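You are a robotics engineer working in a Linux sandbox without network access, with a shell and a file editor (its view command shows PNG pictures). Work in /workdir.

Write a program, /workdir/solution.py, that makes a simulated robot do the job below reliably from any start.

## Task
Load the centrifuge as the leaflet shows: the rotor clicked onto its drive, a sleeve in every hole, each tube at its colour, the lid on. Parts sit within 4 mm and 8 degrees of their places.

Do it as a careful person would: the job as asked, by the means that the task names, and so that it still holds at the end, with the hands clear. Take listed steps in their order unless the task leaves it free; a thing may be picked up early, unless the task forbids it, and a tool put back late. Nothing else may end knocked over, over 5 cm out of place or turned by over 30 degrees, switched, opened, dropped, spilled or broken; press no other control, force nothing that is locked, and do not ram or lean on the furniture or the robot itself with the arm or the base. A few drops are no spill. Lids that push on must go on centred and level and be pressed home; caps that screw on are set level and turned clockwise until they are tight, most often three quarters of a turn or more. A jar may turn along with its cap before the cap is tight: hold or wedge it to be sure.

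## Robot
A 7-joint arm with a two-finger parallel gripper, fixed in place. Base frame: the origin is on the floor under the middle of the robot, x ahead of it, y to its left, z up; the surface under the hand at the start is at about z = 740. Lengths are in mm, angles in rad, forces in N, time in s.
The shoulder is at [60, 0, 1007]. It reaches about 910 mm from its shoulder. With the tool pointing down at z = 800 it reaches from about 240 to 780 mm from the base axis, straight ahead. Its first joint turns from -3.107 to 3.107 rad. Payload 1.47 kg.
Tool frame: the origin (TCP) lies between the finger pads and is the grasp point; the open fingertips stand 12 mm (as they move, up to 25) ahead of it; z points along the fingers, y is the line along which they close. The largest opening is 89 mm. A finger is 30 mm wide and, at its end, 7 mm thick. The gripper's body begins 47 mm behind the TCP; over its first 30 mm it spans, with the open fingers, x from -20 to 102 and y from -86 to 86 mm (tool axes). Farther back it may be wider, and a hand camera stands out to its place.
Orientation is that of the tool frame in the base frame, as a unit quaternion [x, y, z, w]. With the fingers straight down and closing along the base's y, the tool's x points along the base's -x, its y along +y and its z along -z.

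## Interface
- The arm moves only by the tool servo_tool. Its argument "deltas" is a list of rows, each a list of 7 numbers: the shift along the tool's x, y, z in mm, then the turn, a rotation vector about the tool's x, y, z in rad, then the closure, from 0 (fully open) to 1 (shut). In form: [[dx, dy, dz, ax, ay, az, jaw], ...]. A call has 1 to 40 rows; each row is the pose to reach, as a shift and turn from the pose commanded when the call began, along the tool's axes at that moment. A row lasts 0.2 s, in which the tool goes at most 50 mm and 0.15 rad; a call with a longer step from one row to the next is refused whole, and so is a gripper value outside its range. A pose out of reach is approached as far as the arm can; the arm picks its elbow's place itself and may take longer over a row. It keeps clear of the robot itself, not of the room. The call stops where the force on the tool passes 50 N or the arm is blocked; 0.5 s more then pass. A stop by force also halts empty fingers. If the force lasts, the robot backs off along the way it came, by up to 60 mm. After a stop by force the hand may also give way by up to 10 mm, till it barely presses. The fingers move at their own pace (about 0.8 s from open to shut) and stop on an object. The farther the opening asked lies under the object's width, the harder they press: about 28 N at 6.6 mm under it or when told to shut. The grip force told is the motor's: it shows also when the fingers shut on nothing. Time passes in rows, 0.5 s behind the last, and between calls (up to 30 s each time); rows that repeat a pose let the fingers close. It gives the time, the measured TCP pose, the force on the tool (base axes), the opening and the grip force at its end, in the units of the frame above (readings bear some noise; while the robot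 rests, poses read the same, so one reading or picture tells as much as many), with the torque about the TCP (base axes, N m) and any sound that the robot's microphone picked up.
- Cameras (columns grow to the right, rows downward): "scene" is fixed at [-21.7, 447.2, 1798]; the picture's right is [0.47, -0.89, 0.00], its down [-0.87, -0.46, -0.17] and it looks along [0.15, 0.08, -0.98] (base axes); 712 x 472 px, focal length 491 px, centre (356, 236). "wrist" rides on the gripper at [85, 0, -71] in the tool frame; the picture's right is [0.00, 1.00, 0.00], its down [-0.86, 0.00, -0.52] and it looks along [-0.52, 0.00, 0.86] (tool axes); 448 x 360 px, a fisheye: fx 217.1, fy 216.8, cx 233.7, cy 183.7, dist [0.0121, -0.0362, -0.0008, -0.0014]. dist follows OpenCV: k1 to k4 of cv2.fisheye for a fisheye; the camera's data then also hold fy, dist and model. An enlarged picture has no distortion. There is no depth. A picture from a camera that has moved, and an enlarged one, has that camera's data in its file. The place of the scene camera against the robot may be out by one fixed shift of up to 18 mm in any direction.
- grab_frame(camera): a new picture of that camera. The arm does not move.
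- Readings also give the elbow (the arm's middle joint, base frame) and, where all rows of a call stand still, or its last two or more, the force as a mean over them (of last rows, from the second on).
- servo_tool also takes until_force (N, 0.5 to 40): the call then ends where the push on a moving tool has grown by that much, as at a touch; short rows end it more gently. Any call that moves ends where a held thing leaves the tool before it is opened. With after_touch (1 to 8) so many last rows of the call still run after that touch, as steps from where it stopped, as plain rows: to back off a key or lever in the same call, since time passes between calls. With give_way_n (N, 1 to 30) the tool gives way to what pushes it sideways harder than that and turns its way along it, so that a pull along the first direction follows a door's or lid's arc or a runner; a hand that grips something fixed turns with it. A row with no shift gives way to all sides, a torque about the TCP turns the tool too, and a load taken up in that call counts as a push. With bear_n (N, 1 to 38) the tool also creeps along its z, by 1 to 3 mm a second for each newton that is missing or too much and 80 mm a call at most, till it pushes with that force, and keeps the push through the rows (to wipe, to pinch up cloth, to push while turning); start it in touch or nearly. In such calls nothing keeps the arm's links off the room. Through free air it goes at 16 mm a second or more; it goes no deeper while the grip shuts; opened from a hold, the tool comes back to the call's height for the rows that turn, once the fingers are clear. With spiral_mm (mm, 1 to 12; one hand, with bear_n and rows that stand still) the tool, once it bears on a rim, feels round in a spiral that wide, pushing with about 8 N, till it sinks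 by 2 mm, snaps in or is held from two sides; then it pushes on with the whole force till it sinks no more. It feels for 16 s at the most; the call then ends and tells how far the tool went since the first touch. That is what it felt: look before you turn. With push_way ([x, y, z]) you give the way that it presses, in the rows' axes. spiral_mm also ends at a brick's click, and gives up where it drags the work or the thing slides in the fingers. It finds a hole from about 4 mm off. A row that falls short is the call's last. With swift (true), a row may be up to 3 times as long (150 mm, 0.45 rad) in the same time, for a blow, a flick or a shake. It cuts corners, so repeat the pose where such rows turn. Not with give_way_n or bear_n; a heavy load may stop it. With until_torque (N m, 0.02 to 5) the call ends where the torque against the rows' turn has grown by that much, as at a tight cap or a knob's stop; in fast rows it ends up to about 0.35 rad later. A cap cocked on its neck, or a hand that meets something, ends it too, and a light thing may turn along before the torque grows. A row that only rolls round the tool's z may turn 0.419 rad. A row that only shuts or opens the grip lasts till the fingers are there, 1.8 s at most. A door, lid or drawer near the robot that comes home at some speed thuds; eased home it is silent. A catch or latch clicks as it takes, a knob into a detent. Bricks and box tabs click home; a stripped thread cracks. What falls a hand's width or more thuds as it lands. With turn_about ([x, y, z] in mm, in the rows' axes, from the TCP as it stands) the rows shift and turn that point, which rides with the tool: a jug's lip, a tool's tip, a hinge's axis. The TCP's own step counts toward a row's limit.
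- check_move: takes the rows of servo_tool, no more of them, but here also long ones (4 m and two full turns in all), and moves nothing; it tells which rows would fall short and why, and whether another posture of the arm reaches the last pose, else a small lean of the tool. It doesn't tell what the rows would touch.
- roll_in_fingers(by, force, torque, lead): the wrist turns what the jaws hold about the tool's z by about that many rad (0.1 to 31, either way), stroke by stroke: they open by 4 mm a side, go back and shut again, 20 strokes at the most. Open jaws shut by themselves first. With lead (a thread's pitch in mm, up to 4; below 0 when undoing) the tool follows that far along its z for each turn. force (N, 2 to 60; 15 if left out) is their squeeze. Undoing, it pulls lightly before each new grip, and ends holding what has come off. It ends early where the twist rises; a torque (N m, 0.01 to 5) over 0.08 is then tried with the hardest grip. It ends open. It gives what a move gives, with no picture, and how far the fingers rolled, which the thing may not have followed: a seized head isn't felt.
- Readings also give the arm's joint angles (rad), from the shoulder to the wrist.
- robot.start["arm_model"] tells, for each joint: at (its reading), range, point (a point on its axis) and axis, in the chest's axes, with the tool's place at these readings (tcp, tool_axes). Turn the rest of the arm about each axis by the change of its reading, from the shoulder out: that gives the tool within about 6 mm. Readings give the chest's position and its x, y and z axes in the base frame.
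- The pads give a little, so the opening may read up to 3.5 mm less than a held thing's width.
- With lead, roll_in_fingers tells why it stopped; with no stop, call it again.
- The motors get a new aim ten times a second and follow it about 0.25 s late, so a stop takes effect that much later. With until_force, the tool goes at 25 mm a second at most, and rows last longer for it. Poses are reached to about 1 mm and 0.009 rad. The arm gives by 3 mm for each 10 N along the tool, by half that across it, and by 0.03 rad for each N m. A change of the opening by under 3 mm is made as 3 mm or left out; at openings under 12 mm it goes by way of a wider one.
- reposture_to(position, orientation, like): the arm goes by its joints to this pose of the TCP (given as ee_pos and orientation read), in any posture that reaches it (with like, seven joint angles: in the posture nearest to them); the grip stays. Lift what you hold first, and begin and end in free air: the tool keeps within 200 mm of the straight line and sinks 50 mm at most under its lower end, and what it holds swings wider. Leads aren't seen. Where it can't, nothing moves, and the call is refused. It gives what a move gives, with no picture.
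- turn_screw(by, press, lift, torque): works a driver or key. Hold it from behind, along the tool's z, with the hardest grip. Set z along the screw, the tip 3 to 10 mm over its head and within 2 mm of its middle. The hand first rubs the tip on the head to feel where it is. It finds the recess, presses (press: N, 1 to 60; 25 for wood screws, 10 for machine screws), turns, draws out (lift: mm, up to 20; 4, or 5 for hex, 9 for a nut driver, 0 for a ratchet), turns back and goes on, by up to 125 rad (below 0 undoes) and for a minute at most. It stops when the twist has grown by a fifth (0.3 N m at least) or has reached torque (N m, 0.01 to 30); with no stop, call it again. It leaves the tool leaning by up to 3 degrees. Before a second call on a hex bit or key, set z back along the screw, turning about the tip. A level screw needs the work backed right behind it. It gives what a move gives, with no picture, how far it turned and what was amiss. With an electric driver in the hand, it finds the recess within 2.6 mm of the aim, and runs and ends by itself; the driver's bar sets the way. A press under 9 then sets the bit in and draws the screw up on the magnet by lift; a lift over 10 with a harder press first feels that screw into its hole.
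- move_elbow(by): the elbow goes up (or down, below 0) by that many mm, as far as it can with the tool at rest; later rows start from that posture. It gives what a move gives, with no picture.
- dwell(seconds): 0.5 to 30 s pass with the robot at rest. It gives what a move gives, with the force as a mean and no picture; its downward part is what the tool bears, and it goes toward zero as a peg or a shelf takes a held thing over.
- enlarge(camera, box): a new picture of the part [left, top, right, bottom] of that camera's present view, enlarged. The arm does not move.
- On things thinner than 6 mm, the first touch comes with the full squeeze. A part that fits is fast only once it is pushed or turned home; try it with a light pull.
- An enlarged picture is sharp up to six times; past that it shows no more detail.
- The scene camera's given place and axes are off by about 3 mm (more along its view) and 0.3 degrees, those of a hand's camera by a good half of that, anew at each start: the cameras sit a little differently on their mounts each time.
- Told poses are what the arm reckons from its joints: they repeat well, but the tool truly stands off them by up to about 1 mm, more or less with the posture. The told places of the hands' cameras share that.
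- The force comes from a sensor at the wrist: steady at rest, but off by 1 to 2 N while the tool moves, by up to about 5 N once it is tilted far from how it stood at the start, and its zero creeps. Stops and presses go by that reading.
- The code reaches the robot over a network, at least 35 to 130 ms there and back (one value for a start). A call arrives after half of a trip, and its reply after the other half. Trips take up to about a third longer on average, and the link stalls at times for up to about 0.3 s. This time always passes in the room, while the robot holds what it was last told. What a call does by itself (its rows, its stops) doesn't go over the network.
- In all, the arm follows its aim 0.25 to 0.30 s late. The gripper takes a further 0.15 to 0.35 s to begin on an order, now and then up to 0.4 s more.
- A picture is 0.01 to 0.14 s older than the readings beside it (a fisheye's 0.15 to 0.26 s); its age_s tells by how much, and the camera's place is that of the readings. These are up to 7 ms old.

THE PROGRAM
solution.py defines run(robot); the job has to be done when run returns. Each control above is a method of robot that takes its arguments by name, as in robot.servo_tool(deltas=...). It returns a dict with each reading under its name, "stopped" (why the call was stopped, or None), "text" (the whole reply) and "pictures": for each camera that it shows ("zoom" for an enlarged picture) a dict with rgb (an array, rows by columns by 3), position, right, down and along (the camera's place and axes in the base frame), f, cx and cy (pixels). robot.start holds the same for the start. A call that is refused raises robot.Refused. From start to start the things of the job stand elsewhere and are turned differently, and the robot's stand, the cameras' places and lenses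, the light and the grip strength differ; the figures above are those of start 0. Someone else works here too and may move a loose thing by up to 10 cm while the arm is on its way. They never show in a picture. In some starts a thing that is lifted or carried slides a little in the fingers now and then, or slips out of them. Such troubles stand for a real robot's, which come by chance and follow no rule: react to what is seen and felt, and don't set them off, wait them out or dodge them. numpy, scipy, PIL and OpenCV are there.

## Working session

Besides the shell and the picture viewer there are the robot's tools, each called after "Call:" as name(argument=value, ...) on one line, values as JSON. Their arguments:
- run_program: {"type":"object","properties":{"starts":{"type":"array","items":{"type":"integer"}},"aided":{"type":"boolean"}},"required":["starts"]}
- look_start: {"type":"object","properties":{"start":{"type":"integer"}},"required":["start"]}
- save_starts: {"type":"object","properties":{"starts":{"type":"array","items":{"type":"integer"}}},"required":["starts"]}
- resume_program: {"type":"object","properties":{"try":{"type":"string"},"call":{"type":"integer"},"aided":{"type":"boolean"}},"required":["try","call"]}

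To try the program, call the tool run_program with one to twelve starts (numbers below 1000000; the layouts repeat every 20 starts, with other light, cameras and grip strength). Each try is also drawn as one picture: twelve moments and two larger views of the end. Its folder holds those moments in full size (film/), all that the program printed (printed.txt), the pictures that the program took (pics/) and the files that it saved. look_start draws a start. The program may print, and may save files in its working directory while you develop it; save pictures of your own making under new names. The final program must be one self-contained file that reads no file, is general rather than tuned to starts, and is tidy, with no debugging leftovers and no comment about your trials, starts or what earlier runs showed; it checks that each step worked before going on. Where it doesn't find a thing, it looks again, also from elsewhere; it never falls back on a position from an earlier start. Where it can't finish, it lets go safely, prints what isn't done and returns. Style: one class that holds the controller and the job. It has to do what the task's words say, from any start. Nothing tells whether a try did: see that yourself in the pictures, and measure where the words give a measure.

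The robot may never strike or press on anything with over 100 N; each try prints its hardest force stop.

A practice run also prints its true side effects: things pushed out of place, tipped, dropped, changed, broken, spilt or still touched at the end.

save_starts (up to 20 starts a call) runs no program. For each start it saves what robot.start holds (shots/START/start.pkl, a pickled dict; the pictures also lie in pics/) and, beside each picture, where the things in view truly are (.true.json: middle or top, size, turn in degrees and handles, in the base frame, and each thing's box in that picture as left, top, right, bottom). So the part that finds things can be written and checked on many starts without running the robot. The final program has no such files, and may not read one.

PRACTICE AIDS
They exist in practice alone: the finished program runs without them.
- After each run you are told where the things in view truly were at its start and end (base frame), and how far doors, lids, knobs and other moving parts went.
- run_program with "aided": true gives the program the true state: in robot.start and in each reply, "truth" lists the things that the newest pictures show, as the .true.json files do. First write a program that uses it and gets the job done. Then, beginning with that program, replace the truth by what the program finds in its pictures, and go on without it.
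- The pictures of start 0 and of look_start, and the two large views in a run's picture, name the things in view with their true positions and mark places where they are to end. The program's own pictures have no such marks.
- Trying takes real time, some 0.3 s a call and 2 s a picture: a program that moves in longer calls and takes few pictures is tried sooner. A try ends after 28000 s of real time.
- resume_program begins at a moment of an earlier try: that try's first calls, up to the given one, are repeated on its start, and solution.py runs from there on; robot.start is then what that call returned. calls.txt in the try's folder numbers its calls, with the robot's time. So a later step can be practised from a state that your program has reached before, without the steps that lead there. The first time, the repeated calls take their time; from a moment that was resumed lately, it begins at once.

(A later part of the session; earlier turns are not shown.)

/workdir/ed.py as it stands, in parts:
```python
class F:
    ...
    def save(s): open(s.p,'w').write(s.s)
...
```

Call:
run_program(starts=[400,401,402,403,404,405], aided=false)

```text
start 400: the program ran to its end; ended at 468 s after 346 calls; force stops 0; side effects: none; picture: runs/036_start400/film.png
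truly, at the start (base frame, mm): tube sleeve middle [83.0, 431.0, 771.0], turned 155.0 degrees; red sample tube middle [394.0, 480.0, 785.0], turned -52.0 degrees; tube sleeve middle [211.0, 362.0, 771.0], turned 30.0 degrees; yellow sample tube middle [328.0, 487.0, 785.0], turned -52.0 degrees; tube sleeve middle [189.0, 314.0, 771.0], turned -136.0 degrees; blue sample tube middle [384.0, 414.0, 785.0], turned -52.0 degrees; tube sleeve middle [290.0, 458.0, 775.0], turned -52.0 degrees; red sample tube middle [356.0, 451.0, 785.0], turned -52.0 degrees; tube sleeve middle [318.0, 421.0, 775.0], turned -52.0 degrees; yellow sample tube middle [422.0, 444.0, 785.0], turned -52.0 degrees; tube sleeve middle [346.0, 385.0, 775.0], turned -52.0 degrees; blue sample tube middle [366.0, 516.0, 785.0], turned -52.0 degrees; centrifuge lid middle [112.0, 808.0, 777.0], turned -48.0 degrees; centrifuge rotor middle [-45.0, 658.0, 761.0], turned -132.0 degrees; bench centrifuge middle [191.0, 580.0, 796.0], turned -45.0 degrees; centrifuge tube rack middle [337.0, 436.0, 755.0], turned -52.0 degrees
truly, at the end (base frame, mm): centrifuge lid middle [191.0, 581.0, 882.0], turned -48.0 degrees; bench centrifuge middle [191.0, 580.0, 796.0], turned -45.0 degrees; centrifuge tube rack middle [337.0, 436.0, 755.0], turned -52.0 degrees; leaflet middle [407.0, 860.0, 873.0], turned -50.0 degrees

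start 401: the program ran to its end; ended at 488 s after 357 calls; force stops 0; side effects: none; picture: runs/036_start401/film.png
truly, at the start (base frame, mm): tube sleeve middle [179.0, 389.0, 771.0], turned 16.0 degrees; red sample tube middle [507.0, 450.0, 785.0], turned -45.0 degrees; tube sleeve middle [259.0, 351.0, 771.0], turned -169.0 degrees; yellow sample tube middle [440.0, 449.0, 785.0], turned -45.0 degrees; tube sleeve middle [388.0, 255.0, 771.0], turned -141.0 degrees; blue sample tube middle [505.0, 384.0, 785.0], turned -45.0 degrees; tube sleeve middle [406.0, 415.0, 775.0], turned -45.0 degrees; red sample tube middle [473.0, 416.0, 785.0], turned -45.0 degrees; tube sleeve middle [439.0, 382.0, 775.0], turned -45.0 degrees; yellow sample tube middle [539.0, 417.0, 785.0], turned -45.0 degrees; tube sleeve middle [471.0, 350.0, 775.0], turned -45.0 degrees; blue sample tube middle [474.0, 483.0, 785.0], turned -45.0 degrees; centrifuge lid middle [212.0, 765.0, 777.0], turned -40.0 degrees; centrifuge rotor middle [52.0, 608.0, 761.0], turned -50.0 degrees; bench centrifuge middle [297.0, 544.0, 796.0], turned -45.0 degrees; centrifuge tube rack middle [456.0, 399.0, 755.0], turned -45.0 degrees
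truly, at the end (base frame, mm): centrifuge lid middle [297.0, 545.0, 882.0], turned -40.0 degrees; bench centrifuge middle [297.0, 544.0, 796.0], turned -45.0 degrees; centrifuge tube rack middle [455.0, 399.0, 755.0], turned -45.0 degrees; leaflet middle [521.0, 840.0, 873.0], turned -46.0 degrees

start 402: the program ran to its end; ended at 477 s after 357 calls; force stops 0; side effects: none; picture: runs/036_start402/film.png
truly, at the start (base frame, mm): tube sleeve middle [287.0, 402.0, 771.0], turned -14.0 degrees; red sample tube middle [554.0, 524.0, 785.0], turned -45.0 degrees; tube sleeve middle [399.0, 362.0, 771.0], turned -161.0 degrees; yellow sample tube middle [488.0, 523.0, 785.0], turned -45.0 degrees; tube sleeve middle [404.0, 276.0, 771.0], turned 34.0 degrees; blue sample tube middle [553.0, 457.0, 785.0], turned -45.0 degrees; tube sleeve middle [454.0, 489.0, 775.0], turned -45.0 degrees; red sample tube middle [520.0, 490.0, 785.0], turned -45.0 degrees; tube sleeve middle [486.0, 456.0, 775.0], turned -45.0 degrees; yellow sample tube middle [587.0, 491.0, 785.0], turned -45.0 degrees; tube sleeve middle [460.0, 328.0, 771.0], turned -149.0 degrees; blue sample tube middle [522.0, 556.0, 785.0], turned -45.0 degrees; centrifuge lid middle [269.0, 799.0, 777.0], turned -45.0 degrees; centrifuge rotor middle [106.0, 660.0, 761.0], turned -146.0 degrees; tin lid middle [636.0, 226.0, 757.0], turned -45.0 degrees; centrifuge tube rack middle [503.0, 473.0, 755.0], turned -45.0 degrees
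truly, at the end (base frame, mm): centrifuge lid middle [332.0, 581.0, 882.0], turned -58.0 degrees; bench centrifuge middle [332.0, 580.0, 796.0], turned -45.0 degrees; centrifuge tube rack middle [503.0, 473.0, 755.0], turned -45.0 degrees; leaflet middle [592.0, 793.0, 873.0], turned -48.0 degrees

start 403: the program ran to its end; ended at 493 s after 352 calls; force stops 0; side effects: none; picture: runs/036_start403/film.png
truly, at the start (base frame, mm): tube sleeve middle [273.0, 309.0, 771.0], turned -135.0 degrees; red sample tube middle [498.0, 453.0, 785.0], turned -46.0 degrees; tube sleeve middle [364.0, 280.0, 771.0], turned 82.0 degrees; yellow sample tube middle [431.0, 453.0, 785.0], turned -46.0 degrees; tube sleeve middle [383.0, 204.0, 771.0], turned -33.0 degrees; blue sample tube middle [495.0, 387.0, 785.0], turned -46.0 degrees; tube sleeve middle [396.0, 420.0, 775.0], turned -46.0 degrees; red sample tube middle [463.0, 420.0, 785.0], turned -46.0 degrees; tube sleeve middle [428.0, 387.0, 775.0], turned -46.0 degrees; yellow sample tube middle [529.0, 420.0, 785.0], turned -46.0 degrees; tube sleeve middle [460.0, 354.0, 775.0], turned -46.0 degrees; blue sample tube middle [466.0, 486.0, 785.0], turned -46.0 degrees; centrifuge lid middle [216.0, 767.0, 777.0], turned 130.0 degrees; centrifuge rotor middle [60.0, 613.0, 761.0], turned -49.0 degrees; bench centrifuge middle [297.0, 544.0, 796.0], turned -45.0 degrees; black banana plug middle [-41.0, 686.0, 747.0], turned -45.0 degrees
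truly, at the end (base frame, mm): centrifuge lid middle [297.0, 545.0, 882.0], turned 131.0 degrees; bench centrifuge middle [297.0, 544.0, 796.0], turned -45.0 degrees; centrifuge tube rack middle [445.0, 402.0, 755.0], turned -46.0 degrees; leaflet middle [574.0, 770.0, 873.0], turned -46.0 degrees

start 404: the program ran to its end; ended at 503 s after 354 calls; force stops 0; side effects: none; picture: runs/036_start404/film.png
truly, at the start (base frame, mm): tube sleeve middle [86.0, 436.0, 771.0], turned 60.0 degrees; red sample tube middle [408.0, 517.0, 785.0], turned -39.0 degrees; tube sleeve middle [226.0, 342.0, 771.0], turned -140.0 degrees; yellow sample tube middle [342.0, 509.0, 785.0], turned -39.0 degrees; tube sleeve middle [353.0, 376.0, 775.0], turned -39.0 degrees; blue sample tube middle [414.0, 451.0, 785.0], turned -39.0 degrees; tube sleeve middle [312.0, 472.0, 775.0], turned -39.0 degrees; red sample tube middle [378.0, 480.0, 785.0], turned -39.0 degrees; tube sleeve middle [348.0, 443.0, 775.0], turned -39.0 degrees; yellow sample tube middle [444.0, 488.0, 785.0], turned -39.0 degrees; tube sleeve middle [383.0, 414.0, 775.0], turned -39.0 degrees; blue sample tube middle [372.0, 546.0, 785.0], turned -39.0 degrees; centrifuge lid middle [127.0, 799.0, 777.0], turned -45.0 degrees; centrifuge rotor middle [-15.0, 650.0, 761.0], turned 132.0 degrees; centrifuge tube rack middle [363.0, 461.0, 755.0], turned -39.0 degrees; bench centrifuge middle [191.0, 580.0, 796.0], turned -45.0 degrees
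truly, at the end (base frame, mm): centrifuge lid middle [192.0, 580.0, 882.0], turned -45.0 degrees; bench centrifuge middle [191.0, 580.0, 796.0], turned -45.0 degrees; centrifuge tube rack middle [363.0, 461.0, 755.0], turned -39.0 degrees; leaflet middle [367.0, 864.0, 873.0], turned -47.0 degrees

start 405: the program ran to its end; ended at 473 s after 352 calls; force stops 0; side effects: none; picture: runs/036_start405/film.png
truly, at the start (base frame, mm): tube sleeve middle [237.0, 420.0, 771.0], turned -80.0 degrees; red sample tube middle [527.0, 489.0, 785.0], turned -49.0 degrees; tube sleeve middle [418.0, 394.0, 775.0], turned -49.0 degrees; yellow sample tube middle [461.0, 492.0, 785.0], turned -49.0 degrees; tube sleeve middle [317.0, 345.0, 771.0], turned -84.0 degrees; blue sample tube middle [521.0, 422.0, 785.0], turned -49.0 degrees; tube sleeve middle [424.0, 461.0, 775.0], turned -49.0 degrees; red sample tube middle [491.0, 457.0, 785.0], turned -49.0 degrees; tube sleeve middle [455.0, 426.0, 775.0], turned -49.0 degrees; yellow sample tube middle [557.0, 454.0, 785.0], turned -49.0 degrees; tube sleeve middle [485.0, 391.0, 775.0], turned -49.0 degrees; blue sample tube middle [497.0, 523.0, 785.0], turned -49.0 degrees; centrifuge lid middle [260.0, 797.0, 777.0], turned -43.0 degrees; centrifuge rotor middle [96.0, 653.0, 761.0], turned -30.0 degrees; centrifuge tube rack middle [473.0, 442.0, 755.0], turned -49.0 degrees; bench centrifuge middle [332.0, 580.0, 796.0], turned -45.0 degrees
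truly, at the end (base frame, mm): centrifuge lid middle [332.0, 581.0, 882.0], turned -58.0 degrees; bench centrifuge middle [332.0, 580.0, 796.0], turned -45.0 degrees; centrifuge tube rack middle [472.0, 441.0, 755.0], turned -49.0 degrees; leaflet middle [576.0, 824.0, 873.0], turned -51.0 degrees
```

```bash
cd /workdir && for s in 400 401 402 403 404 405; do echo "== $s: printed: [$(cat runs/036_start$s/printed.txt)]"; ls runs/036_start$s/pics | grep png | tail -8 | tr '\n' ' '; echo; done; tail -32 runs/036_start400/calls.txt | cut -c1-160
```

```text
== 400: printed: []
342_zoom.png 348_zoom.png 357_zoom.png 359_zoom.png 365_zoom.png 372_zoom.png 380_zoom.png 388_zoom.png 
== 401: printed: []
363_zoom.png 365_zoom.png 368_zoom.png 370_zoom.png 376_zoom.png 382_zoom.png 393_zoom.png 400_zoom.png 
== 402: printed: []
353_zoom.png 359_zoom.png 368_zoom.png 370_zoom.png 376_zoom.png 383_zoom.png 392_zoom.png 399_zoom.png 
== 403: printed: []
349_zoom.png 355_zoom.png 363_zoom.png 365_zoom.png 372_zoom.png 378_zoom.png 388_zoom.png 395_zoom.png 
== 404: printed: []
348_zoom.png 355_zoom.png 364_zoom.png 366_zoom.png 373_zoom.png 379_zoom.png 389_zoom.png 397_zoom.png 
== 405: printed: []
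347_zoom.png 353_zoom.png 363_zoom.png 365_zoom.png 371_zoom.png 377_zoom.png 387_zoom.png 394_zoom.png 
315 426.1 s dwell
316 426.2 s enlarge
317 427.4 s dwell
318 427.4 s enlarge
319 428.2 s servo_tool
320 432.2 s servo_tool
321 433.8 s servo_tool
322 435.0 s servo_tool
323 436.1 s dwell
324 436.2 s enlarge
325 437.1 s servo_tool
326 438.8 s servo_tool
327 441.4 s reposture_to
328 442.5 s servo_tool
329 443.6 s dwell
330 443.6 s enlarge
331 445.9 s servo_tool
332 448.5 s servo_tool
333 450.3 s servo_tool
334 451.6 s servo_tool
335 454.1 s reposture_to
336 455.1 s servo_tool
337 456.1 s dwell
338 456.2 s enlarge
339 457.1 s servo_tool
340 460.2 s servo_tool
341 462.8 s servo_tool
342 464.0 s servo_tool
343 465.9 s reposture_to
344 467.0 s dwell
345 467.1 s enlarge
346 467.9 s servo_tool
```

View /workdir/runs/036_start400/film.png

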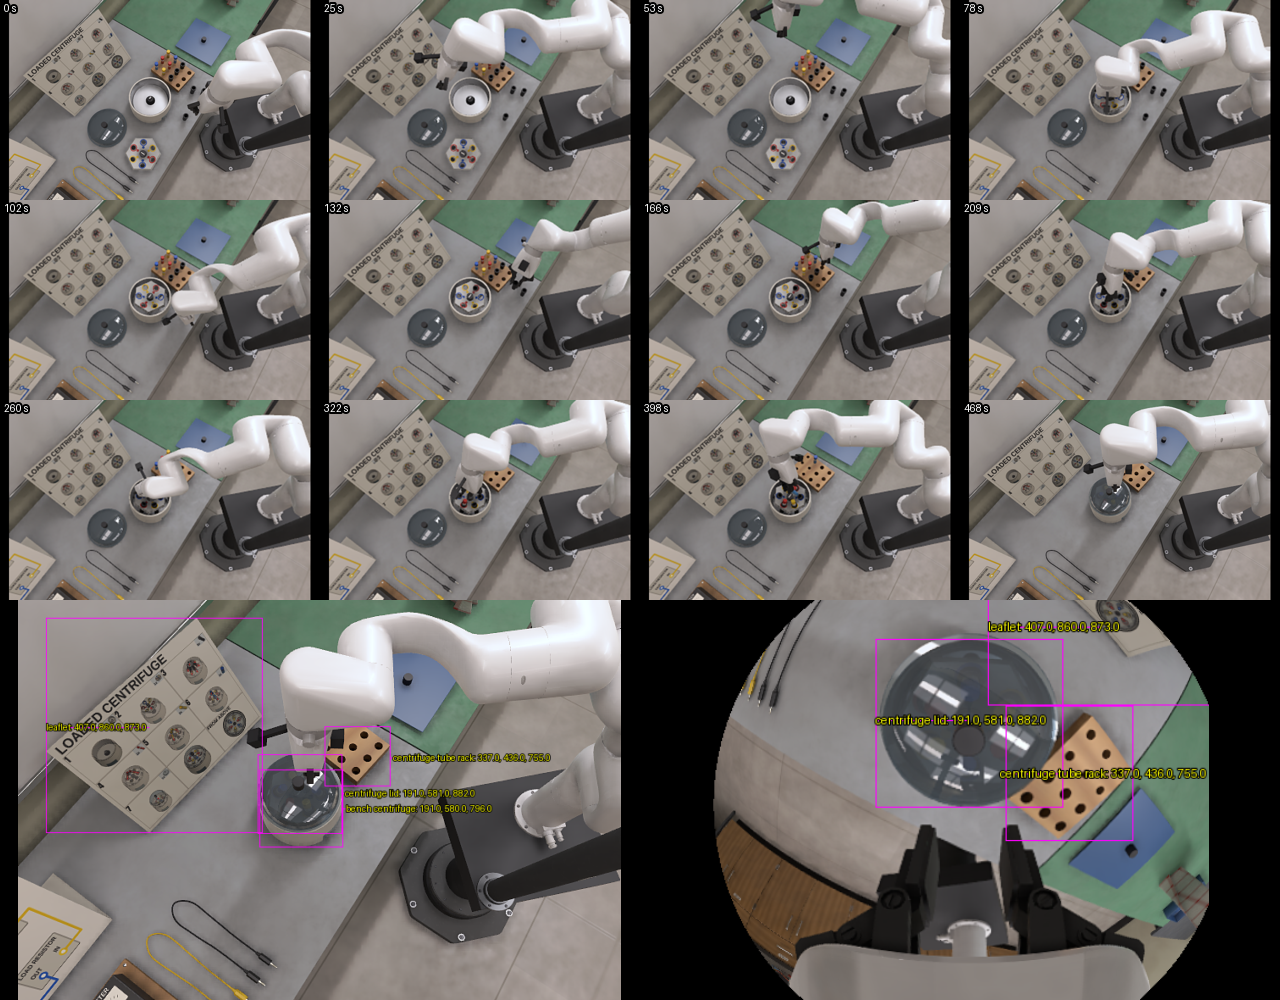

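```bash
cd /workdir && cat > prelid.py <<'E'
import sys, glob
from PIL import Image, ImageDraw
run=sys.argv[1]
ds=sorted(glob.glob(f'runs/{run}_start*'))
if len(sys.argv)>2: ds=[d for d in ds if d.split('start')[-1] in sys.argv[2:]]
W=300
cols=2
im=Image.new('RGB',(W*2*cols,W*((len(ds)+cols-1)//cols)))
for i,d in enumerate(ds):
    ps=sorted(glob.glob(d+'/pics/*_zoom.png'),key=lambda p:int(p.split('/')[-1].split('_')[0]))
    for j,k in enumerate((-5,-4)):
        p=Image.open(ps[k]).convert('RGB').resize((W,W),Image.LANCZOS)
        ImageDraw.Draw(p).text((3,3),d.split('/')[-1]+' '+ps[k].split('/')[-1],fill=(255,255,0))
        im.paste(p,(W*(2*(i%cols)+j),W*(i//cols)))
im.save('tmp/prelid.png')
E
python3 prelid.py 036
```

```text
(no output)
```

View /workdir/tmp/prelid.png

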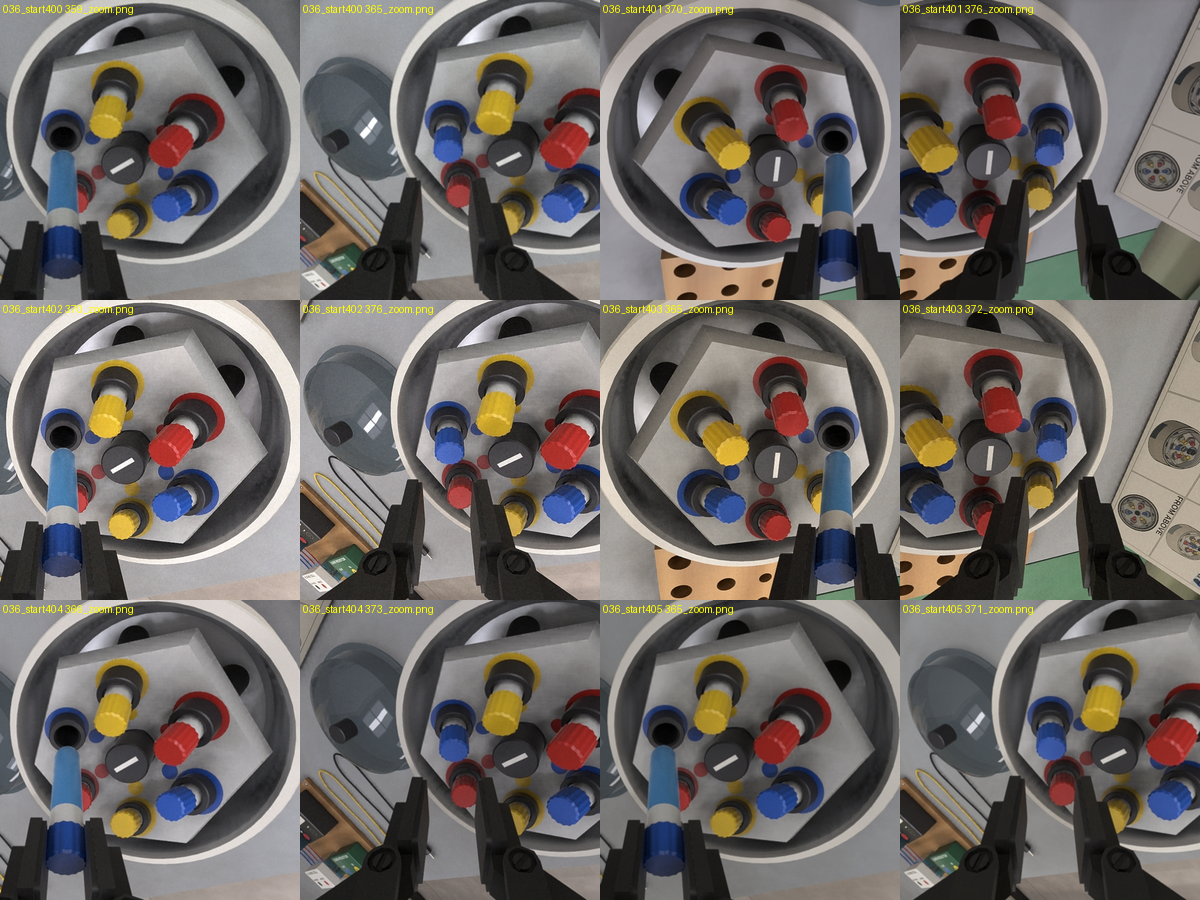

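Call:
run_program(starts=[406,407,408,409,410,411,412], aided=false)

```text
start 406: the program ran to its end; ended at 530 s after 372 calls; force stops 0; side effects: none; picture: runs/037_start406/film.png
truly, at the start (base frame, mm): tube sleeve middle [300.0, 104.0, 771.0], turned 128.0 degrees; red sample tube middle [563.0, -144.0, 785.0], turned -94.0 degrees; tube sleeve middle [355.0, -63.0, 771.0], turned 11.0 degrees; yellow sample tube middle [518.0, -95.0, 785.0], turned -94.0 degrees; tube sleeve middle [416.0, -180.0, 775.0], turned -94.0 degrees; blue sample tube middle [512.0, -186.0, 785.0], turned -94.0 degrees; tube sleeve middle [470.0, -91.0, 775.0], turned -94.0 degrees; red sample tube middle [515.0, -140.0, 785.0], turned -94.0 degrees; tube sleeve middle [467.0, -137.0, 775.0], turned -94.0 degrees; yellow sample tube middle [560.0, -190.0, 785.0], turned -94.0 degrees; tube sleeve middle [464.0, -183.0, 775.0], turned -94.0 degrees; blue sample tube middle [566.0, -98.0, 785.0], turned -94.0 degrees; centrifuge lid middle [629.0, 289.0, 777.0], turned -97.0 degrees; centrifuge rotor middle [392.0, 299.0, 761.0], turned -102.0 degrees; centrifuge tube rack middle [491.0, -139.0, 755.0], turned -94.0 degrees; tin lid middle [460.0, -390.0, 757.0], turned -90.0 degrees
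truly, at the end (base frame, mm): centrifuge lid middle [496.0, 75.0, 882.0], turned -98.0 degrees; bench centrifuge middle [495.0, 75.0, 796.0], turned -90.0 degrees; centrifuge tube rack middle [490.0, -139.0, 755.0], turned -94.0 degrees; leaflet middle [855.0, 118.0, 873.0], turned -90.0 degrees

start 407: the program ran to its end; ended at 492 s after 347 calls; force stops 0; side effects: none; picture: runs/037_start407/film.png
truly, at the start (base frame, mm): tube sleeve middle [233.0, 378.0, 771.0], turned -105.0 degrees; red sample tube middle [556.0, 447.0, 785.0], turned -52.0 degrees; tube sleeve middle [385.0, 317.0, 771.0], turned -16.0 degrees; yellow sample tube middle [489.0, 453.0, 785.0], turned -52.0 degrees; tube sleeve middle [298.0, 297.0, 771.0], turned 37.0 degrees; blue sample tube middle [546.0, 381.0, 785.0], turned -52.0 degrees; tube sleeve middle [452.0, 423.0, 775.0], turned -52.0 degrees; red sample tube middle [518.0, 417.0, 785.0], turned -52.0 degrees; tube sleeve middle [480.0, 387.0, 775.0], turned -52.0 degrees; yellow sample tube middle [584.0, 411.0, 785.0], turned -52.0 degrees; tube sleeve middle [509.0, 351.0, 775.0], turned -52.0 degrees; blue sample tube middle [527.0, 483.0, 785.0], turned -52.0 degrees; centrifuge lid middle [235.0, 726.0, 777.0], turned -50.0 degrees; centrifuge rotor middle [79.0, 578.0, 761.0], turned -42.0 degrees; bench centrifuge middle [332.0, 509.0, 796.0], turned -45.0 degrees
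truly, at the end (base frame, mm): centrifuge lid middle [333.0, 509.0, 882.0], turned -49.0 degrees; bench centrifuge middle [332.0, 509.0, 796.0], turned -45.0 degrees; centrifuge tube rack middle [498.0, 401.0, 755.0], turned -52.0 degrees; leaflet middle [560.0, 781.0, 873.0], turned -48.0 degrees

start 408: the program ran to its end; ended at 855 s after 502 calls; force stops 0; side effects: none; picture: runs/037_start408/film.png
truly, at the start (base frame, mm): tube sleeve middle [403.0, 400.0, 771.0], turned 55.0 degrees; red sample tube middle [413.0, 609.0, 785.0], turned 3.0 degrees; tube sleeve middle [419.0, 465.0, 775.0], turned 3.0 degrees; yellow sample tube middle [369.0, 559.0, 785.0], turned 3.0 degrees; tube sleeve middle [460.0, 402.0, 771.0], turned 168.0 degrees; blue sample tube middle [461.0, 564.0, 785.0], turned 3.0 degrees; tube sleeve middle [371.0, 511.0, 775.0], turned 3.0 degrees; red sample tube middle [415.0, 561.0, 785.0], turned 3.0 degrees; tube sleeve middle [417.0, 513.0, 775.0], turned 3.0 degrees; yellow sample tube middle [459.0, 611.0, 785.0], turned 3.0 degrees; tube sleeve middle [515.0, 523.0, 771.0], turned -36.0 degrees; blue sample tube middle [367.0, 607.0, 785.0], turned 3.0 degrees; centrifuge lid middle [8.0, 664.0, 777.0], turned 1.0 degrees; centrifuge rotor middle [5.0, 420.0, 761.0], turned -5.0 degrees; black banana plug middle [-114.0, 407.0, 747.0], turned 0.0 degrees; black banana plug middle [-158.0, 407.0, 747.0], turned 0.0 degrees
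truly, at the end (base frame, mm): centrifuge lid middle [226.0, 545.0, 882.0], turned 1.0 degrees; bench centrifuge middle [225.0, 545.0, 796.0], turned 0.0 degrees; centrifuge tube rack middle [416.0, 538.0, 755.0], turned 3.0 degrees; leaflet middle [164.0, 908.0, 873.0], turned -2.0 degrees; black banana plug middle [-114.0, 407.0, 747.0], turned 0.0 degrees

start 409: the program ran to its end; ended at 484 s after 344 calls; force stops 0; side effects: none; picture: runs/037_start409/film.png
truly, at the start (base frame, mm): tube sleeve middle [255.0, 25.0, 771.0], turned -124.0 degrees; red sample tube middle [514.0, -31.0, 785.0], turned -88.0 degrees; tube sleeve middle [302.0, 105.0, 771.0], turned 170.0 degrees; yellow sample tube middle [464.0, 14.0, 785.0], turned -88.0 degrees; tube sleeve middle [273.0, -57.0, 771.0], turned 34.0 degrees; blue sample tube middle [467.0, -78.0, 785.0], turned -88.0 degrees; tube sleeve middle [416.0, 12.0, 775.0], turned -88.0 degrees; red sample tube middle [466.0, -32.0, 785.0], turned -88.0 degrees; tube sleeve middle [418.0, -34.0, 775.0], turned -88.0 degrees; yellow sample tube middle [515.0, -77.0, 785.0], turned -88.0 degrees; tube sleeve middle [419.0, -80.0, 775.0], turned -88.0 degrees; blue sample tube middle [512.0, 15.0, 785.0], turned -88.0 degrees; centrifuge lid middle [540.0, 403.0, 777.0], turned -87.0 degrees; centrifuge rotor middle [328.0, 383.0, 761.0], turned 179.0 degrees; black banana plug middle [306.0, 514.0, 747.0], turned -90.0 degrees; bench centrifuge middle [445.0, 175.0, 796.0], turned -90.0 degrees
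truly, at the end (base frame, mm): centrifuge lid middle [445.0, 176.0, 882.0], turned -87.0 degrees; bench centrifuge middle [445.0, 175.0, 796.0], turned -90.0 degrees; centrifuge tube rack middle [441.0, -33.0, 755.0], turned -88.0 degrees; leaflet middle [783.0, 258.0, 873.0], turned -93.0 degrees

start 410: the program ran to its end; ended at 521 s after 354 calls; force stops 0; side effects: none; picture: runs/037_start410/film.png
truly, at the start (base frame, mm): tube sleeve middle [212.0, 331.0, 771.0], turned 0.0 degrees; red sample tube middle [580.0, 377.0, 785.0], turned -50.0 degrees; tube sleeve middle [470.0, 284.0, 775.0], turned -50.0 degrees; yellow sample tube middle [513.0, 381.0, 785.0], turned -50.0 degrees; tube sleeve middle [432.0, 230.0, 771.0], turned 82.0 degrees; blue sample tube middle [573.0, 311.0, 785.0], turned -50.0 degrees; tube sleeve middle [477.0, 350.0, 775.0], turned -50.0 degrees; red sample tube middle [543.0, 346.0, 785.0], turned -50.0 degrees; tube sleeve middle [506.0, 315.0, 775.0], turned -50.0 degrees; yellow sample tube middle [609.0, 342.0, 785.0], turned -50.0 degrees; tube sleeve middle [536.0, 280.0, 775.0], turned -50.0 degrees; blue sample tube middle [550.0, 412.0, 785.0], turned -50.0 degrees; centrifuge lid middle [250.0, 658.0, 777.0], turned -41.0 degrees; centrifuge rotor middle [112.0, 498.0, 761.0], turned -40.0 degrees; tin lid middle [636.0, 85.0, 757.0], turned -45.0 degrees; centrifuge tube rack middle [525.0, 331.0, 755.0], turned -50.0 degrees
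truly, at the end (base frame, mm): centrifuge lid middle [333.0, 439.0, 882.0], turned -41.0 degrees; bench centrifuge middle [332.0, 438.0, 796.0], turned -45.0 degrees; centrifuge tube rack middle [524.0, 330.0, 755.0], turned -50.0 degrees; leaflet middle [604.0, 675.0, 873.0], turned -46.0 degrees

start 411: the program ran to its end; ended at 483 s after 346 calls; force stops 0; side effects: none; picture: runs/037_start411/film.png
truly, at the start (base frame, mm): tube sleeve middle [327.0, 208.0, 771.0], turned 161.0 degrees; red sample tube middle [576.0, 18.0, 785.0], turned -94.0 degrees; tube sleeve middle [336.0, 68.0, 771.0], turned 24.0 degrees; yellow sample tube middle [531.0, 67.0, 785.0], turned -94.0 degrees; tube sleeve middle [343.0, -47.0, 771.0], turned 85.0 degrees; blue sample tube middle [525.0, -25.0, 785.0], turned -94.0 degrees; tube sleeve middle [483.0, 70.0, 775.0], turned -94.0 degrees; red sample tube middle [528.0, 21.0, 785.0], turned -94.0 degrees; tube sleeve middle [480.0, 24.0, 775.0], turned -94.0 degrees; yellow sample tube middle [573.0, -28.0, 785.0], turned -94.0 degrees; tube sleeve middle [478.0, -22.0, 775.0], turned -94.0 degrees; blue sample tube middle [579.0, 64.0, 785.0], turned -94.0 degrees; centrifuge lid middle [610.0, 452.0, 777.0], turned -90.0 degrees; centrifuge rotor middle [396.0, 447.0, 761.0], turned 77.0 degrees; black banana plug middle [356.0, 564.0, 747.0], turned -90.0 degrees; black banana plug middle [356.0, 608.0, 747.0], turned -90.0 degrees
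truly, at the end (base frame, mm): centrifuge lid middle [496.0, 225.0, 882.0], turned -90.0 degrees; bench centrifuge middle [495.0, 225.0, 796.0], turned -90.0 degrees; centrifuge tube rack middle [503.0, 22.0, 755.0], turned -93.0 degrees; leaflet middle [841.0, 298.0, 873.0], turned -89.0 degrees

start 412: the program ran to its end; ended at 530 s after 361 calls; force stops 0; side effects: none; picture: runs/037_start412/film.png
truly, at the start (base frame, mm): tube sleeve middle [453.0, 217.0, 771.0], turned 145.0 degrees; red sample tube middle [690.0, 84.0, 785.0], turned -87.0 degrees; tube sleeve middle [437.0, 119.0, 771.0], turned -42.0 degrees; yellow sample tube middle [640.0, 128.0, 785.0], turned -87.0 degrees; tube sleeve middle [490.0, 57.0, 771.0], turned -11.0 degrees; blue sample tube middle [645.0, 36.0, 785.0], turned -87.0 degrees; tube sleeve middle [592.0, 126.0, 775.0], turned -87.0 degrees; red sample tube middle [642.0, 82.0, 785.0], turned -87.0 degrees; tube sleeve middle [594.0, 80.0, 775.0], turned -87.0 degrees; yellow sample tube middle [693.0, 38.0, 785.0], turned -87.0 degrees; tube sleeve middle [597.0, 34.0, 775.0], turned -87.0 degrees; blue sample tube middle [688.0, 130.0, 785.0], turned -87.0 degrees; centrifuge lid middle [694.0, 490.0, 777.0], turned 91.0 degrees; centrifuge rotor middle [479.0, 486.0, 761.0], turned -95.0 degrees; tin lid middle [560.0, -190.0, 757.0], turned -90.0 degrees; centrifuge tube rack middle [618.0, 81.0, 755.0], turned -87.0 degrees
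truly, at the end (base frame, mm): centrifuge lid middle [595.0, 275.0, 882.0], turned 91.0 degrees; bench centrifuge middle [595.0, 275.0, 796.0], turned -90.0 degrees; centrifuge tube rack middle [617.0, 81.0, 755.0], turned -87.0 degrees; leaflet middle [953.0, 298.0, 873.0], turned -92.0 degrees
```

```bash
cd /workdir && for s in 406 407 408 409 410 411 412; do echo "== $s: printed: [$(cat runs/037_start$s/printed.txt)]"; done; python3 prelid.py 037; ls runs/037_start408; awk '{printf "%s:%s:%s ", $1,$2,substr($4,1,3)}' runs/037_start408/calls.txt | fold -w 220
```

```text
== 406: printed: []
== 407: printed: []
== 408: printed: []
== 409: printed: []
== 410: printed: []
== 411: printed: []
== 412: printed: []
calls.txt
film
film.png
pics
printed.txt
solution.py
1:2.7:rep 2:3.8:dwe 3:3.8:enl 4:10.1:rep 5:11.2:dwe 6:11.3:enl 7:16.7:rep 8:17.8:dwe 9:17.9:enl 10:21.0:rep 11:22.1:dwe 12:22.2:enl 13:23.5:rep 14:24.6:dwe 15:24.7:enl 16:26.2:rep 17:27.2:dwe 18:27.3:enl 19:30.9:rep 20:3
2.0:dwe 21:32.1:enl 22:36.3:rep 23:37.4:dwe 24:37.5:enl 25:40.9:rep 26:42.0:dwe 27:42.1:enl 28:45.3:rep 29:46.4:dwe 30:46.5:enl 31:49.8:rep 32:50.9:dwe 33:51.0:enl 34:56.1:ser 35:58.4:rep 36:59.6:ser 37:60.7:dwe 38:60.8:
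enl 39:63.0:ser 40:64.9:ser 41:66.5:ser 42:67.9:ser 43:70.2:rep 44:71.8:ser 45:72.9:dwe 46:72.9:enl 47:74.0:ser 48:76.5:ser 49:78.1:ser 50:96.8:ser 51:97.6:ser 52:99.4:ser 53:101.2:ser 54:103.1:ser 55:104.3:ser 56:106.4:
ser 57:107.6:ser 58:108.8:rep 59:109.8:dwe 60:109.9:enl 61:111.6:ser 62:113.7:rep 63:115.5:ser 64:116.6:dwe 65:116.6:enl 66:119.0:ser 67:120.6:ser 68:122.2:ser 69:123.5:ser 70:126.6:rep 71:127.5:ser 72:128.7:dwe 73:128.8
:enl 74:130.0:dwe 75:130.1:enl 76:130.9:ser 77:134.4:ser 78:136.0:ser 79:137.2:ser 80:138.3:dwe 81:138.4:enl 82:140.9:rep 83:142.0:dwe 84:142.1:enl 85:143.9:ser 86:145.2:rep 87:146.4:ser 88:147.4:dwe 89:147.5:enl 90:149.
8:ser 91:151.6:ser 92:153.4:ser 93:154.6:ser 94:156.8:rep 95:158.6:ser 96:159.7:dwe 97:159.8:enl 98:161.0:dwe 99:161.0:enl 100:161.9:ser 101:164.1:ser 102:164.9:ser 103:187.1:ser 104:187.9:ser 105:189.6:ser 106:190.8:ser
 107:191.9:dwe 108:192.0:enl 109:193.0:ser 110:193.8:ser 111:195.2:ser 112:197.9:rep 113:198.9:ser 114:200.0:dwe 115:200.1:enl 116:202.3:ser 117:204.1:ser 118:205.7:ser 119:207.1:ser 120:212.4:rep 121:214.0:ser 122:215.1
:dwe 123:215.2:enl 124:216.3:dwe 125:216.4:enl 126:218.0:ser 127:221.5:ser 128:223.1:ser 129:224.5:ser 130:225.6:dwe 131:225.7:enl 132:226.7:ser 133:228.3:ser 134:229.7:rep 135:230.8:ser 136:231.8:dwe 137:231.9:enl 138:2
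34.1:ser 139:235.9:ser 140:237.6:ser 141:238.9:ser 142:244.6:rep 143:245.6:ser 144:246.6:dwe 145:246.7:enl 146:247.9:dwe 147:248.0:enl 148:248.8:ser 149:252.1:ser 150:253.7:ser 151:254.9:ser 152:256.0:dwe 153:256.1:enl 1
54:257.1:ser 155:258.7:ser 156:260.2:rep 157:261.2:ser 158:262.3:dwe 159:262.4:enl 160:264.8:ser 161:266.6:ser 162:268.2:ser 163:269.2:ser 164:270.5:rep 165:271.6:dwe 166:271.7:enl 167:274.2:rep 168:275.3:dwe 169:275.4:e
nl 170:278.4:rep 171:279.5:dwe 172:279.6:enl 173:296.4:ser 174:300.7:rep 175:302.0:ser 176:303.1:dwe 177:303.1:enl 178:305.4:ser 179:306.2:ser 180:308.3:ser 181:309.5:ser 182:310.9:rep 183:311.9:dwe 184:312.0:enl 185:315
.2:rep 186:316.3:dwe 187:316.4:enl 188:319.5:rep 189:320.5:dwe 190:320.6:enl 191:340.7:ser 192:342.4:rep 193:343.6:ser 194:344.7:dwe 195:344.8:enl 196:347.0:ser 197:347.8:ser 198:350.1:ser 199:351.3:ser 200:356.9:rep 201
:357.9:dwe 202:358.1:enl 203:361.2:rep 204:362.3:dwe 205:362.4:enl 206:365.1:rep 207:366.2:dwe 208:366.3:enl 209:385.9:ser 210:387.3:rep 211:388.3:ser 212:389.4:dwe 213:389.5:enl 214:391.9:ser 215:393.7:ser 216:395.3:ser
 217:396.7:ser 218:398.8:rep 219:399.6:ser 220:400.7:dwe 221:400.8:enl 222:402.0:dwe 223:402.0:enl 224:403.0:ser 225:406.4:ser 226:408.4:ser 227:409.9:ser 228:411.0:dwe 229:411.0:enl 230:414.9:ser 231:417.8:rep 232:419.1
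:ser 233:420.1:dwe 234:420.2:enl 235:422.5:ser 236:423.3:ser 237:425.4:ser 238:426.6:ser 239:428.1:rep 240:429.2:dwe 241:429.3:enl 242:431.8:rep 243:432.9:dwe 244:433.0:enl 245:436.7:rep 246:437.8:dwe 247:437.9:enl 248:4
58.5:ser 249:459.8:rep 250:461.0:ser 251:462.1:dwe 252:462.1:enl 253:464.4:ser 254:465.2:ser 255:467.3:ser 256:468.5:ser 257:475.0:rep 258:476.1:dwe 259:476.2:enl 260:479.4:rep 261:480.5:dwe 262:480.6:enl 263:482.9:rep 2
64:484.0:dwe 265:484.1:enl 266:502.0:ser 267:504.7:rep 268:506.1:ser 269:507.1:dwe 270:507.2:enl 271:509.5:ser 272:511.1:ser 273:512.8:ser 274:514.2:ser 275:515.3:dwe 276:515.4:enl 277:519.7:rep 278:521.0:rep 279:522.2:d
we 280:522.3:enl 281:525.2:rep 282:527.3:rep 283:528.5:dwe 284:528.6:enl 285:530.4:rep 286:532.0:ser 287:534.7:ser 288:536.3:ser 289:537.8:ser 290:539.0:ser 291:544.9:rep 292:546.0:dwe 293:546.1:enl 294:549.3:rep 295:550
.4:dwe 296:550.4:enl 297:553.5:rep 298:554.5:dwe 299:554.6:enl 300:564.3:ser 301:569.6:rep 302:570.9:ser 303:571.9:dwe 304:572.0:enl 305:574.3:ser 306:576.1:ser 307:577.9:ser 308:579.3:ser 309:583.2:rep 310:584.3:ser 311
:585.4:dwe 312:585.5:enl 313:586.6:dwe 314:586.7:enl 315:587.6:ser 316:590.4:ser 317:592.0:ser 318:593.5:ser 319:594.5:dwe 320:594.6:enl 321:596.2:rep 322:597.3:dwe 323:597.4:enl 324:598.7:ser 325:601.1:rep 326:602.1:ser
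 327:603.2:dwe 328:603.3:enl 329:605.6:ser 330:607.2:ser 331:609.0:ser 332:610.4:ser 333:612.1:rep 334:613.0:ser 335:614.0:dwe 336:614.1:enl 337:615.3:dwe 338:615.4:enl 339:616.2:ser 340:620.3:ser 341:621.9:ser 342:623.3
:ser 343:624.4:dwe 344:624.5:enl 345:625.4:ser 346:627.0:ser 347:629.2:rep 348:630.2:ser 349:631.3:dwe 350:631.4:enl 351:633.6:ser 352:635.9:ser 353:637.4:ser 354:638.5:ser 355:640.1:rep 356:641.2:dwe 357:641.3:enl 358:6
44.5:rep 359:645.5:dwe 360:645.6:enl 361:648.7:rep 362:649.8:dwe 363:649.9:enl 364:658.5:ser 365:664.7:rep 366:665.7:ser 367:666.8:dwe 368:666.8:enl 369:669.1:ser 370:670.7:ser 371:672.5:ser 372:674.6:ser 373:681.5:rep 3
74:682.5:ser 375:683.6:dwe 376:683.7:enl 377:684.9:dwe 378:684.9:enl 379:685.8:ser 380:689.6:ser 381:691.3:ser 382:692.5:ser 383:693.6:dwe 384:693.7:enl 385:694.7:ser 386:696.3:ser 387:702.3:rep 388:703.3:ser 389:704.4:d
we 390:704.5:enl 391:706.8:ser 392:708.4:ser 393:710.2:ser 394:712.2:ser 395:714.7:rep 396:715.7:ser 397:716.8:dwe 398:716.9:enl 399:718.1:dwe 400:718.2:enl 401:719.0:ser 402:723.0:ser 403:724.7:ser 404:726.2:ser 405:727
.3:dwe 406:727.4:enl 407:728.4:ser 408:730.0:ser 409:731.9:rep 410:733.8:ser 411:734.8:dwe 412:734.9:enl 413:737.2:ser 414:738.8:ser 415:740.5:ser 416:741.7:ser 417:745.6:rep 418:746.6:ser 419:747.7:dwe 420:747.8:enl 421
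:749.0:dwe 422:749.0:enl 423:749.9:ser 424:754.0:ser 425:755.6:ser 426:757.0:ser 427:758.1:dwe 428:758.2:enl 429:759.1:ser 430:760.8:ser 431:765.2:rep 432:766.4:ser 433:767.4:dwe 434:767.5:enl 435:769.8:ser 436:771.6:ser
 437:773.5:ser 438:774.7:ser 439:776.5:rep 440:783.1:rep 441:784.1:ser 442:785.2:dwe 443:785.3:enl 444:786.5:dwe 445:786.6:enl 446:787.4:ser 447:791.5:ser 448:793.1:ser 449:794.3:ser 450:795.4:dwe 451:795.5:enl 452:796.5
:ser 453:798.1:ser 454:800.2:rep 455:802.0:ser 456:803.1:dwe 457:803.2:enl 458:805.4:ser 459:807.3:ser 460:808.9:ser 461:810.1:ser 462:812.1:rep 463:813.1:ser 464:814.2:dwe 465:814.3:enl 466:815.5:dwe 467:815.5:enl 468:8
16.4:ser 469:820.4:ser 470:822.0:ser 471:823.3:ser 472:824.4:dwe 473:824.5:enl 474:825.5:ser 475:827.3:ser 476:829.3:rep 477:830.3:ser 478:831.4:dwe 479:831.5:enl 480:833.7:ser 481:835.3:ser 482:837.0:ser 483:838.3:ser 4
84:839.9:rep 485:840.9:ser 486:842.0:dwe 487:842.1:enl 488:843.0:ser 489:846.2:ser 490:848.7:ser 491:850.0:ser 492:853.1:rep 493:854.2:dwe 494:854.3:enl 495:855.2:ser 
```

View /workdir/tmp/prelid.png

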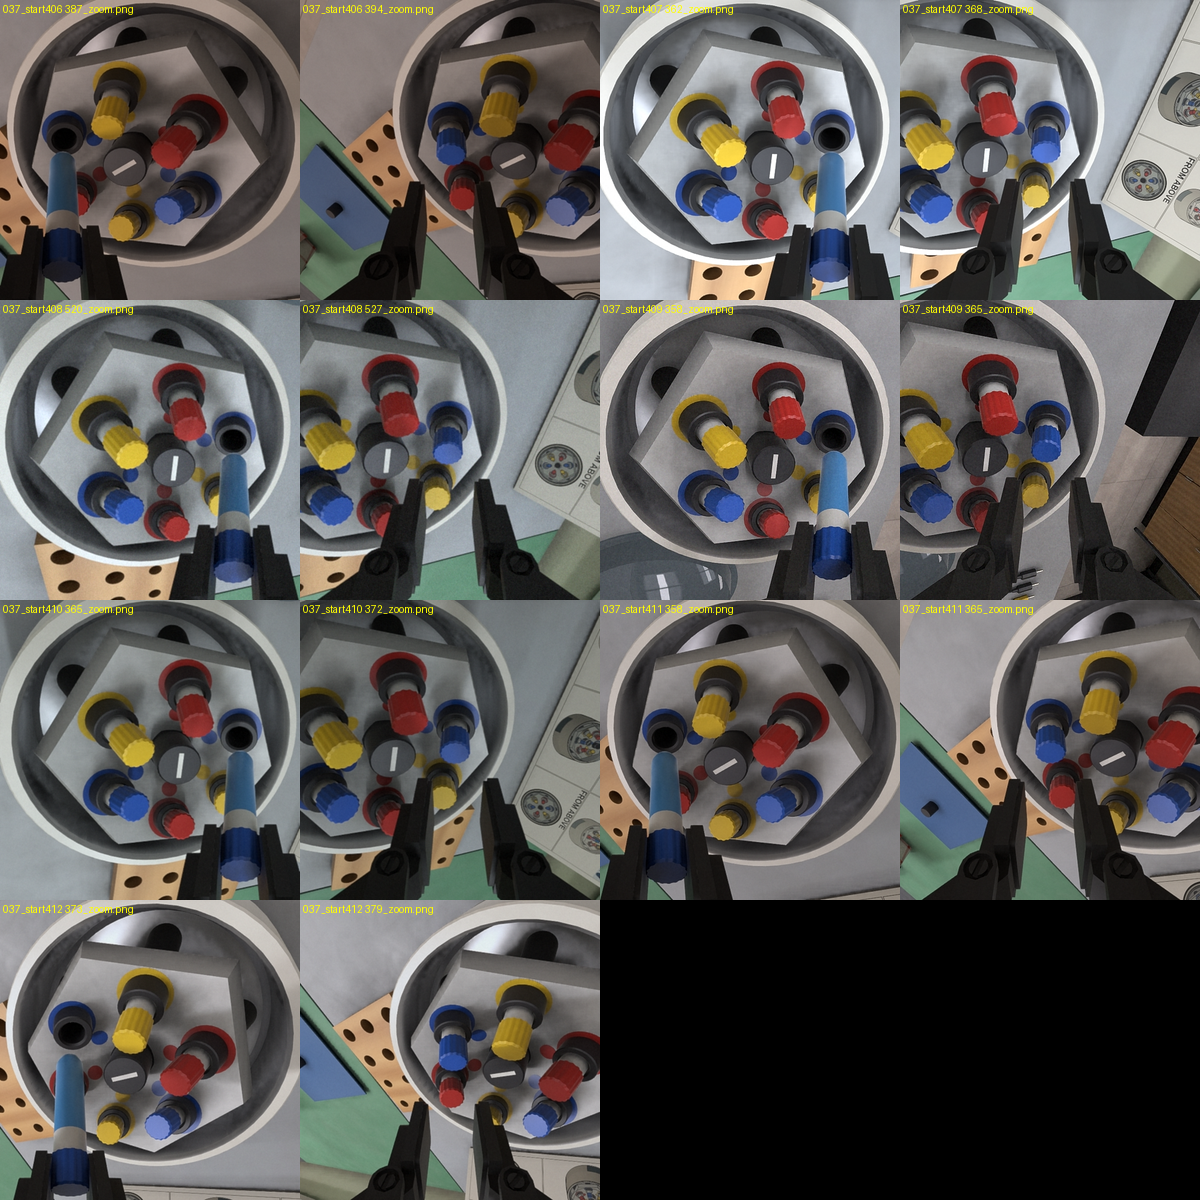

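View /workdir/runs/037_start408/film.png

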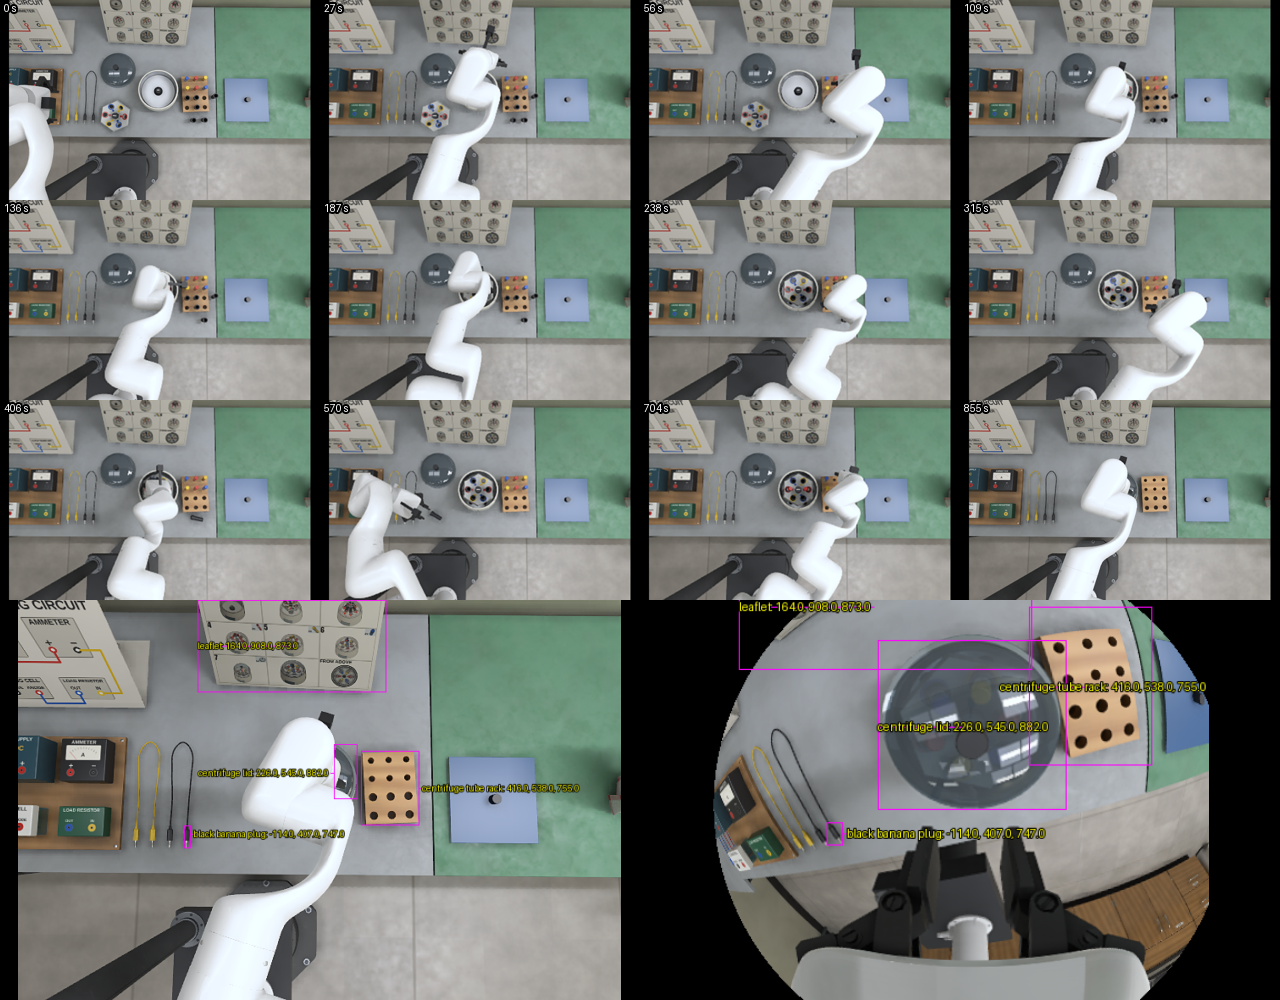

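```bash
cd /workdir && ls runs/037_start408/pics | grep zoom.png | tr '\n' ' ' | sed 's/_zoom.png//g'; echo; grep -n enlarge runs/037_start408/calls.txt | awk '{print $1}' | cut -d: -f2 | tr '\n' ' '; echo; cat runs/037_start408/pics/003_zoom.json 2>/dev/null | head -c 600; ls runs/037_start408/film
```

```text
003 007 011 015 018 022 025 029 033 036 040 046 056 074 080 090 092 099 102 108 118 120 130 138 147 149 156 162 171 173 180 186 194 197 200 206 213 217 220 226 233 237 240 246 254 256 263 268 276 279 282 288 295 298 302 307 314 321 328 338 341 344 350 358 360 366 369 375 383 385 391 397 405 408 411 416 425 427 433 440 448 450 456 462 471 473 479 485 496 498 504 510 518 520 527 533 541 548 
3 6 9 12 15 18 21 24 27 30 33 38 46 60 65 73 75 81 84 89 97 99 108 115 123 125 131 137 145 147 153 159 166 169 172 177 184 187 190 195 202 205 208 213 221 223 229 234 241 244 247 252 259 262 265 270 276 280 284 293 296 299 304 312 314 320 323 328 336 338 344 350 357 360 363 368 376 378 384 390 398 400 406 412 420 422 428 434 443 445 451 457 465 467 473 479 487 494 
{"position": [172.5, 477.9, 1171.6], "right": [-0.1725, 0.985, 0.0031], "down": [0.843, 0.146, 0.5178], "along": [0.5095, 0.0919, -0.8555], "f": 284.8, "cx": 225.8, "cy": 398.4, "age_s": 0.25}00_0s.png
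01_27s.png
02_56s.png
03_109s.png
04_136s.png
05_187s.png
06_238s.png
07_315s.png
08_406s.png
09_570s.png
10_704s.png
11_855s.png
```

```bash
cd /workdir && cat > bycall.py <<'E'
import sys, glob
from PIL import Image, ImageDraw
d='runs/'+sys.argv[1]
ps=sorted(glob.glob(d+'/pics/*_zoom.png'),key=lambda p:int(p.split('/')[-1].split('_')[0]))
calls=[int(l.split()[0]) for l in open(d+'/calls.txt') if 'enlarge' in l]
m=dict(zip(calls,ps))
sel=[int(a) for a in sys.argv[2:]]
W=320; cols=4
im=Image.new('RGB',(W*cols,W*((len(sel)+cols-1)//cols)))
for i,c in enumerate(sel):
    p=Image.open(m[c]).convert('RGB').resize((W,W),Image.LANCZOS)
    ImageDraw.Draw(p).text((3,3),f'call {c} '+m[c].split('/')[-1],fill=(255,255,0))
    im.paste(p,(W*(i%cols),W*(i//cols)))
im.save('tmp/m0.png')
E
python3 bycall.py 037_start408 159 166 177 184 195 213 221 234 252 270 276 280 304 350 357 368
```

```text
(no output)
```

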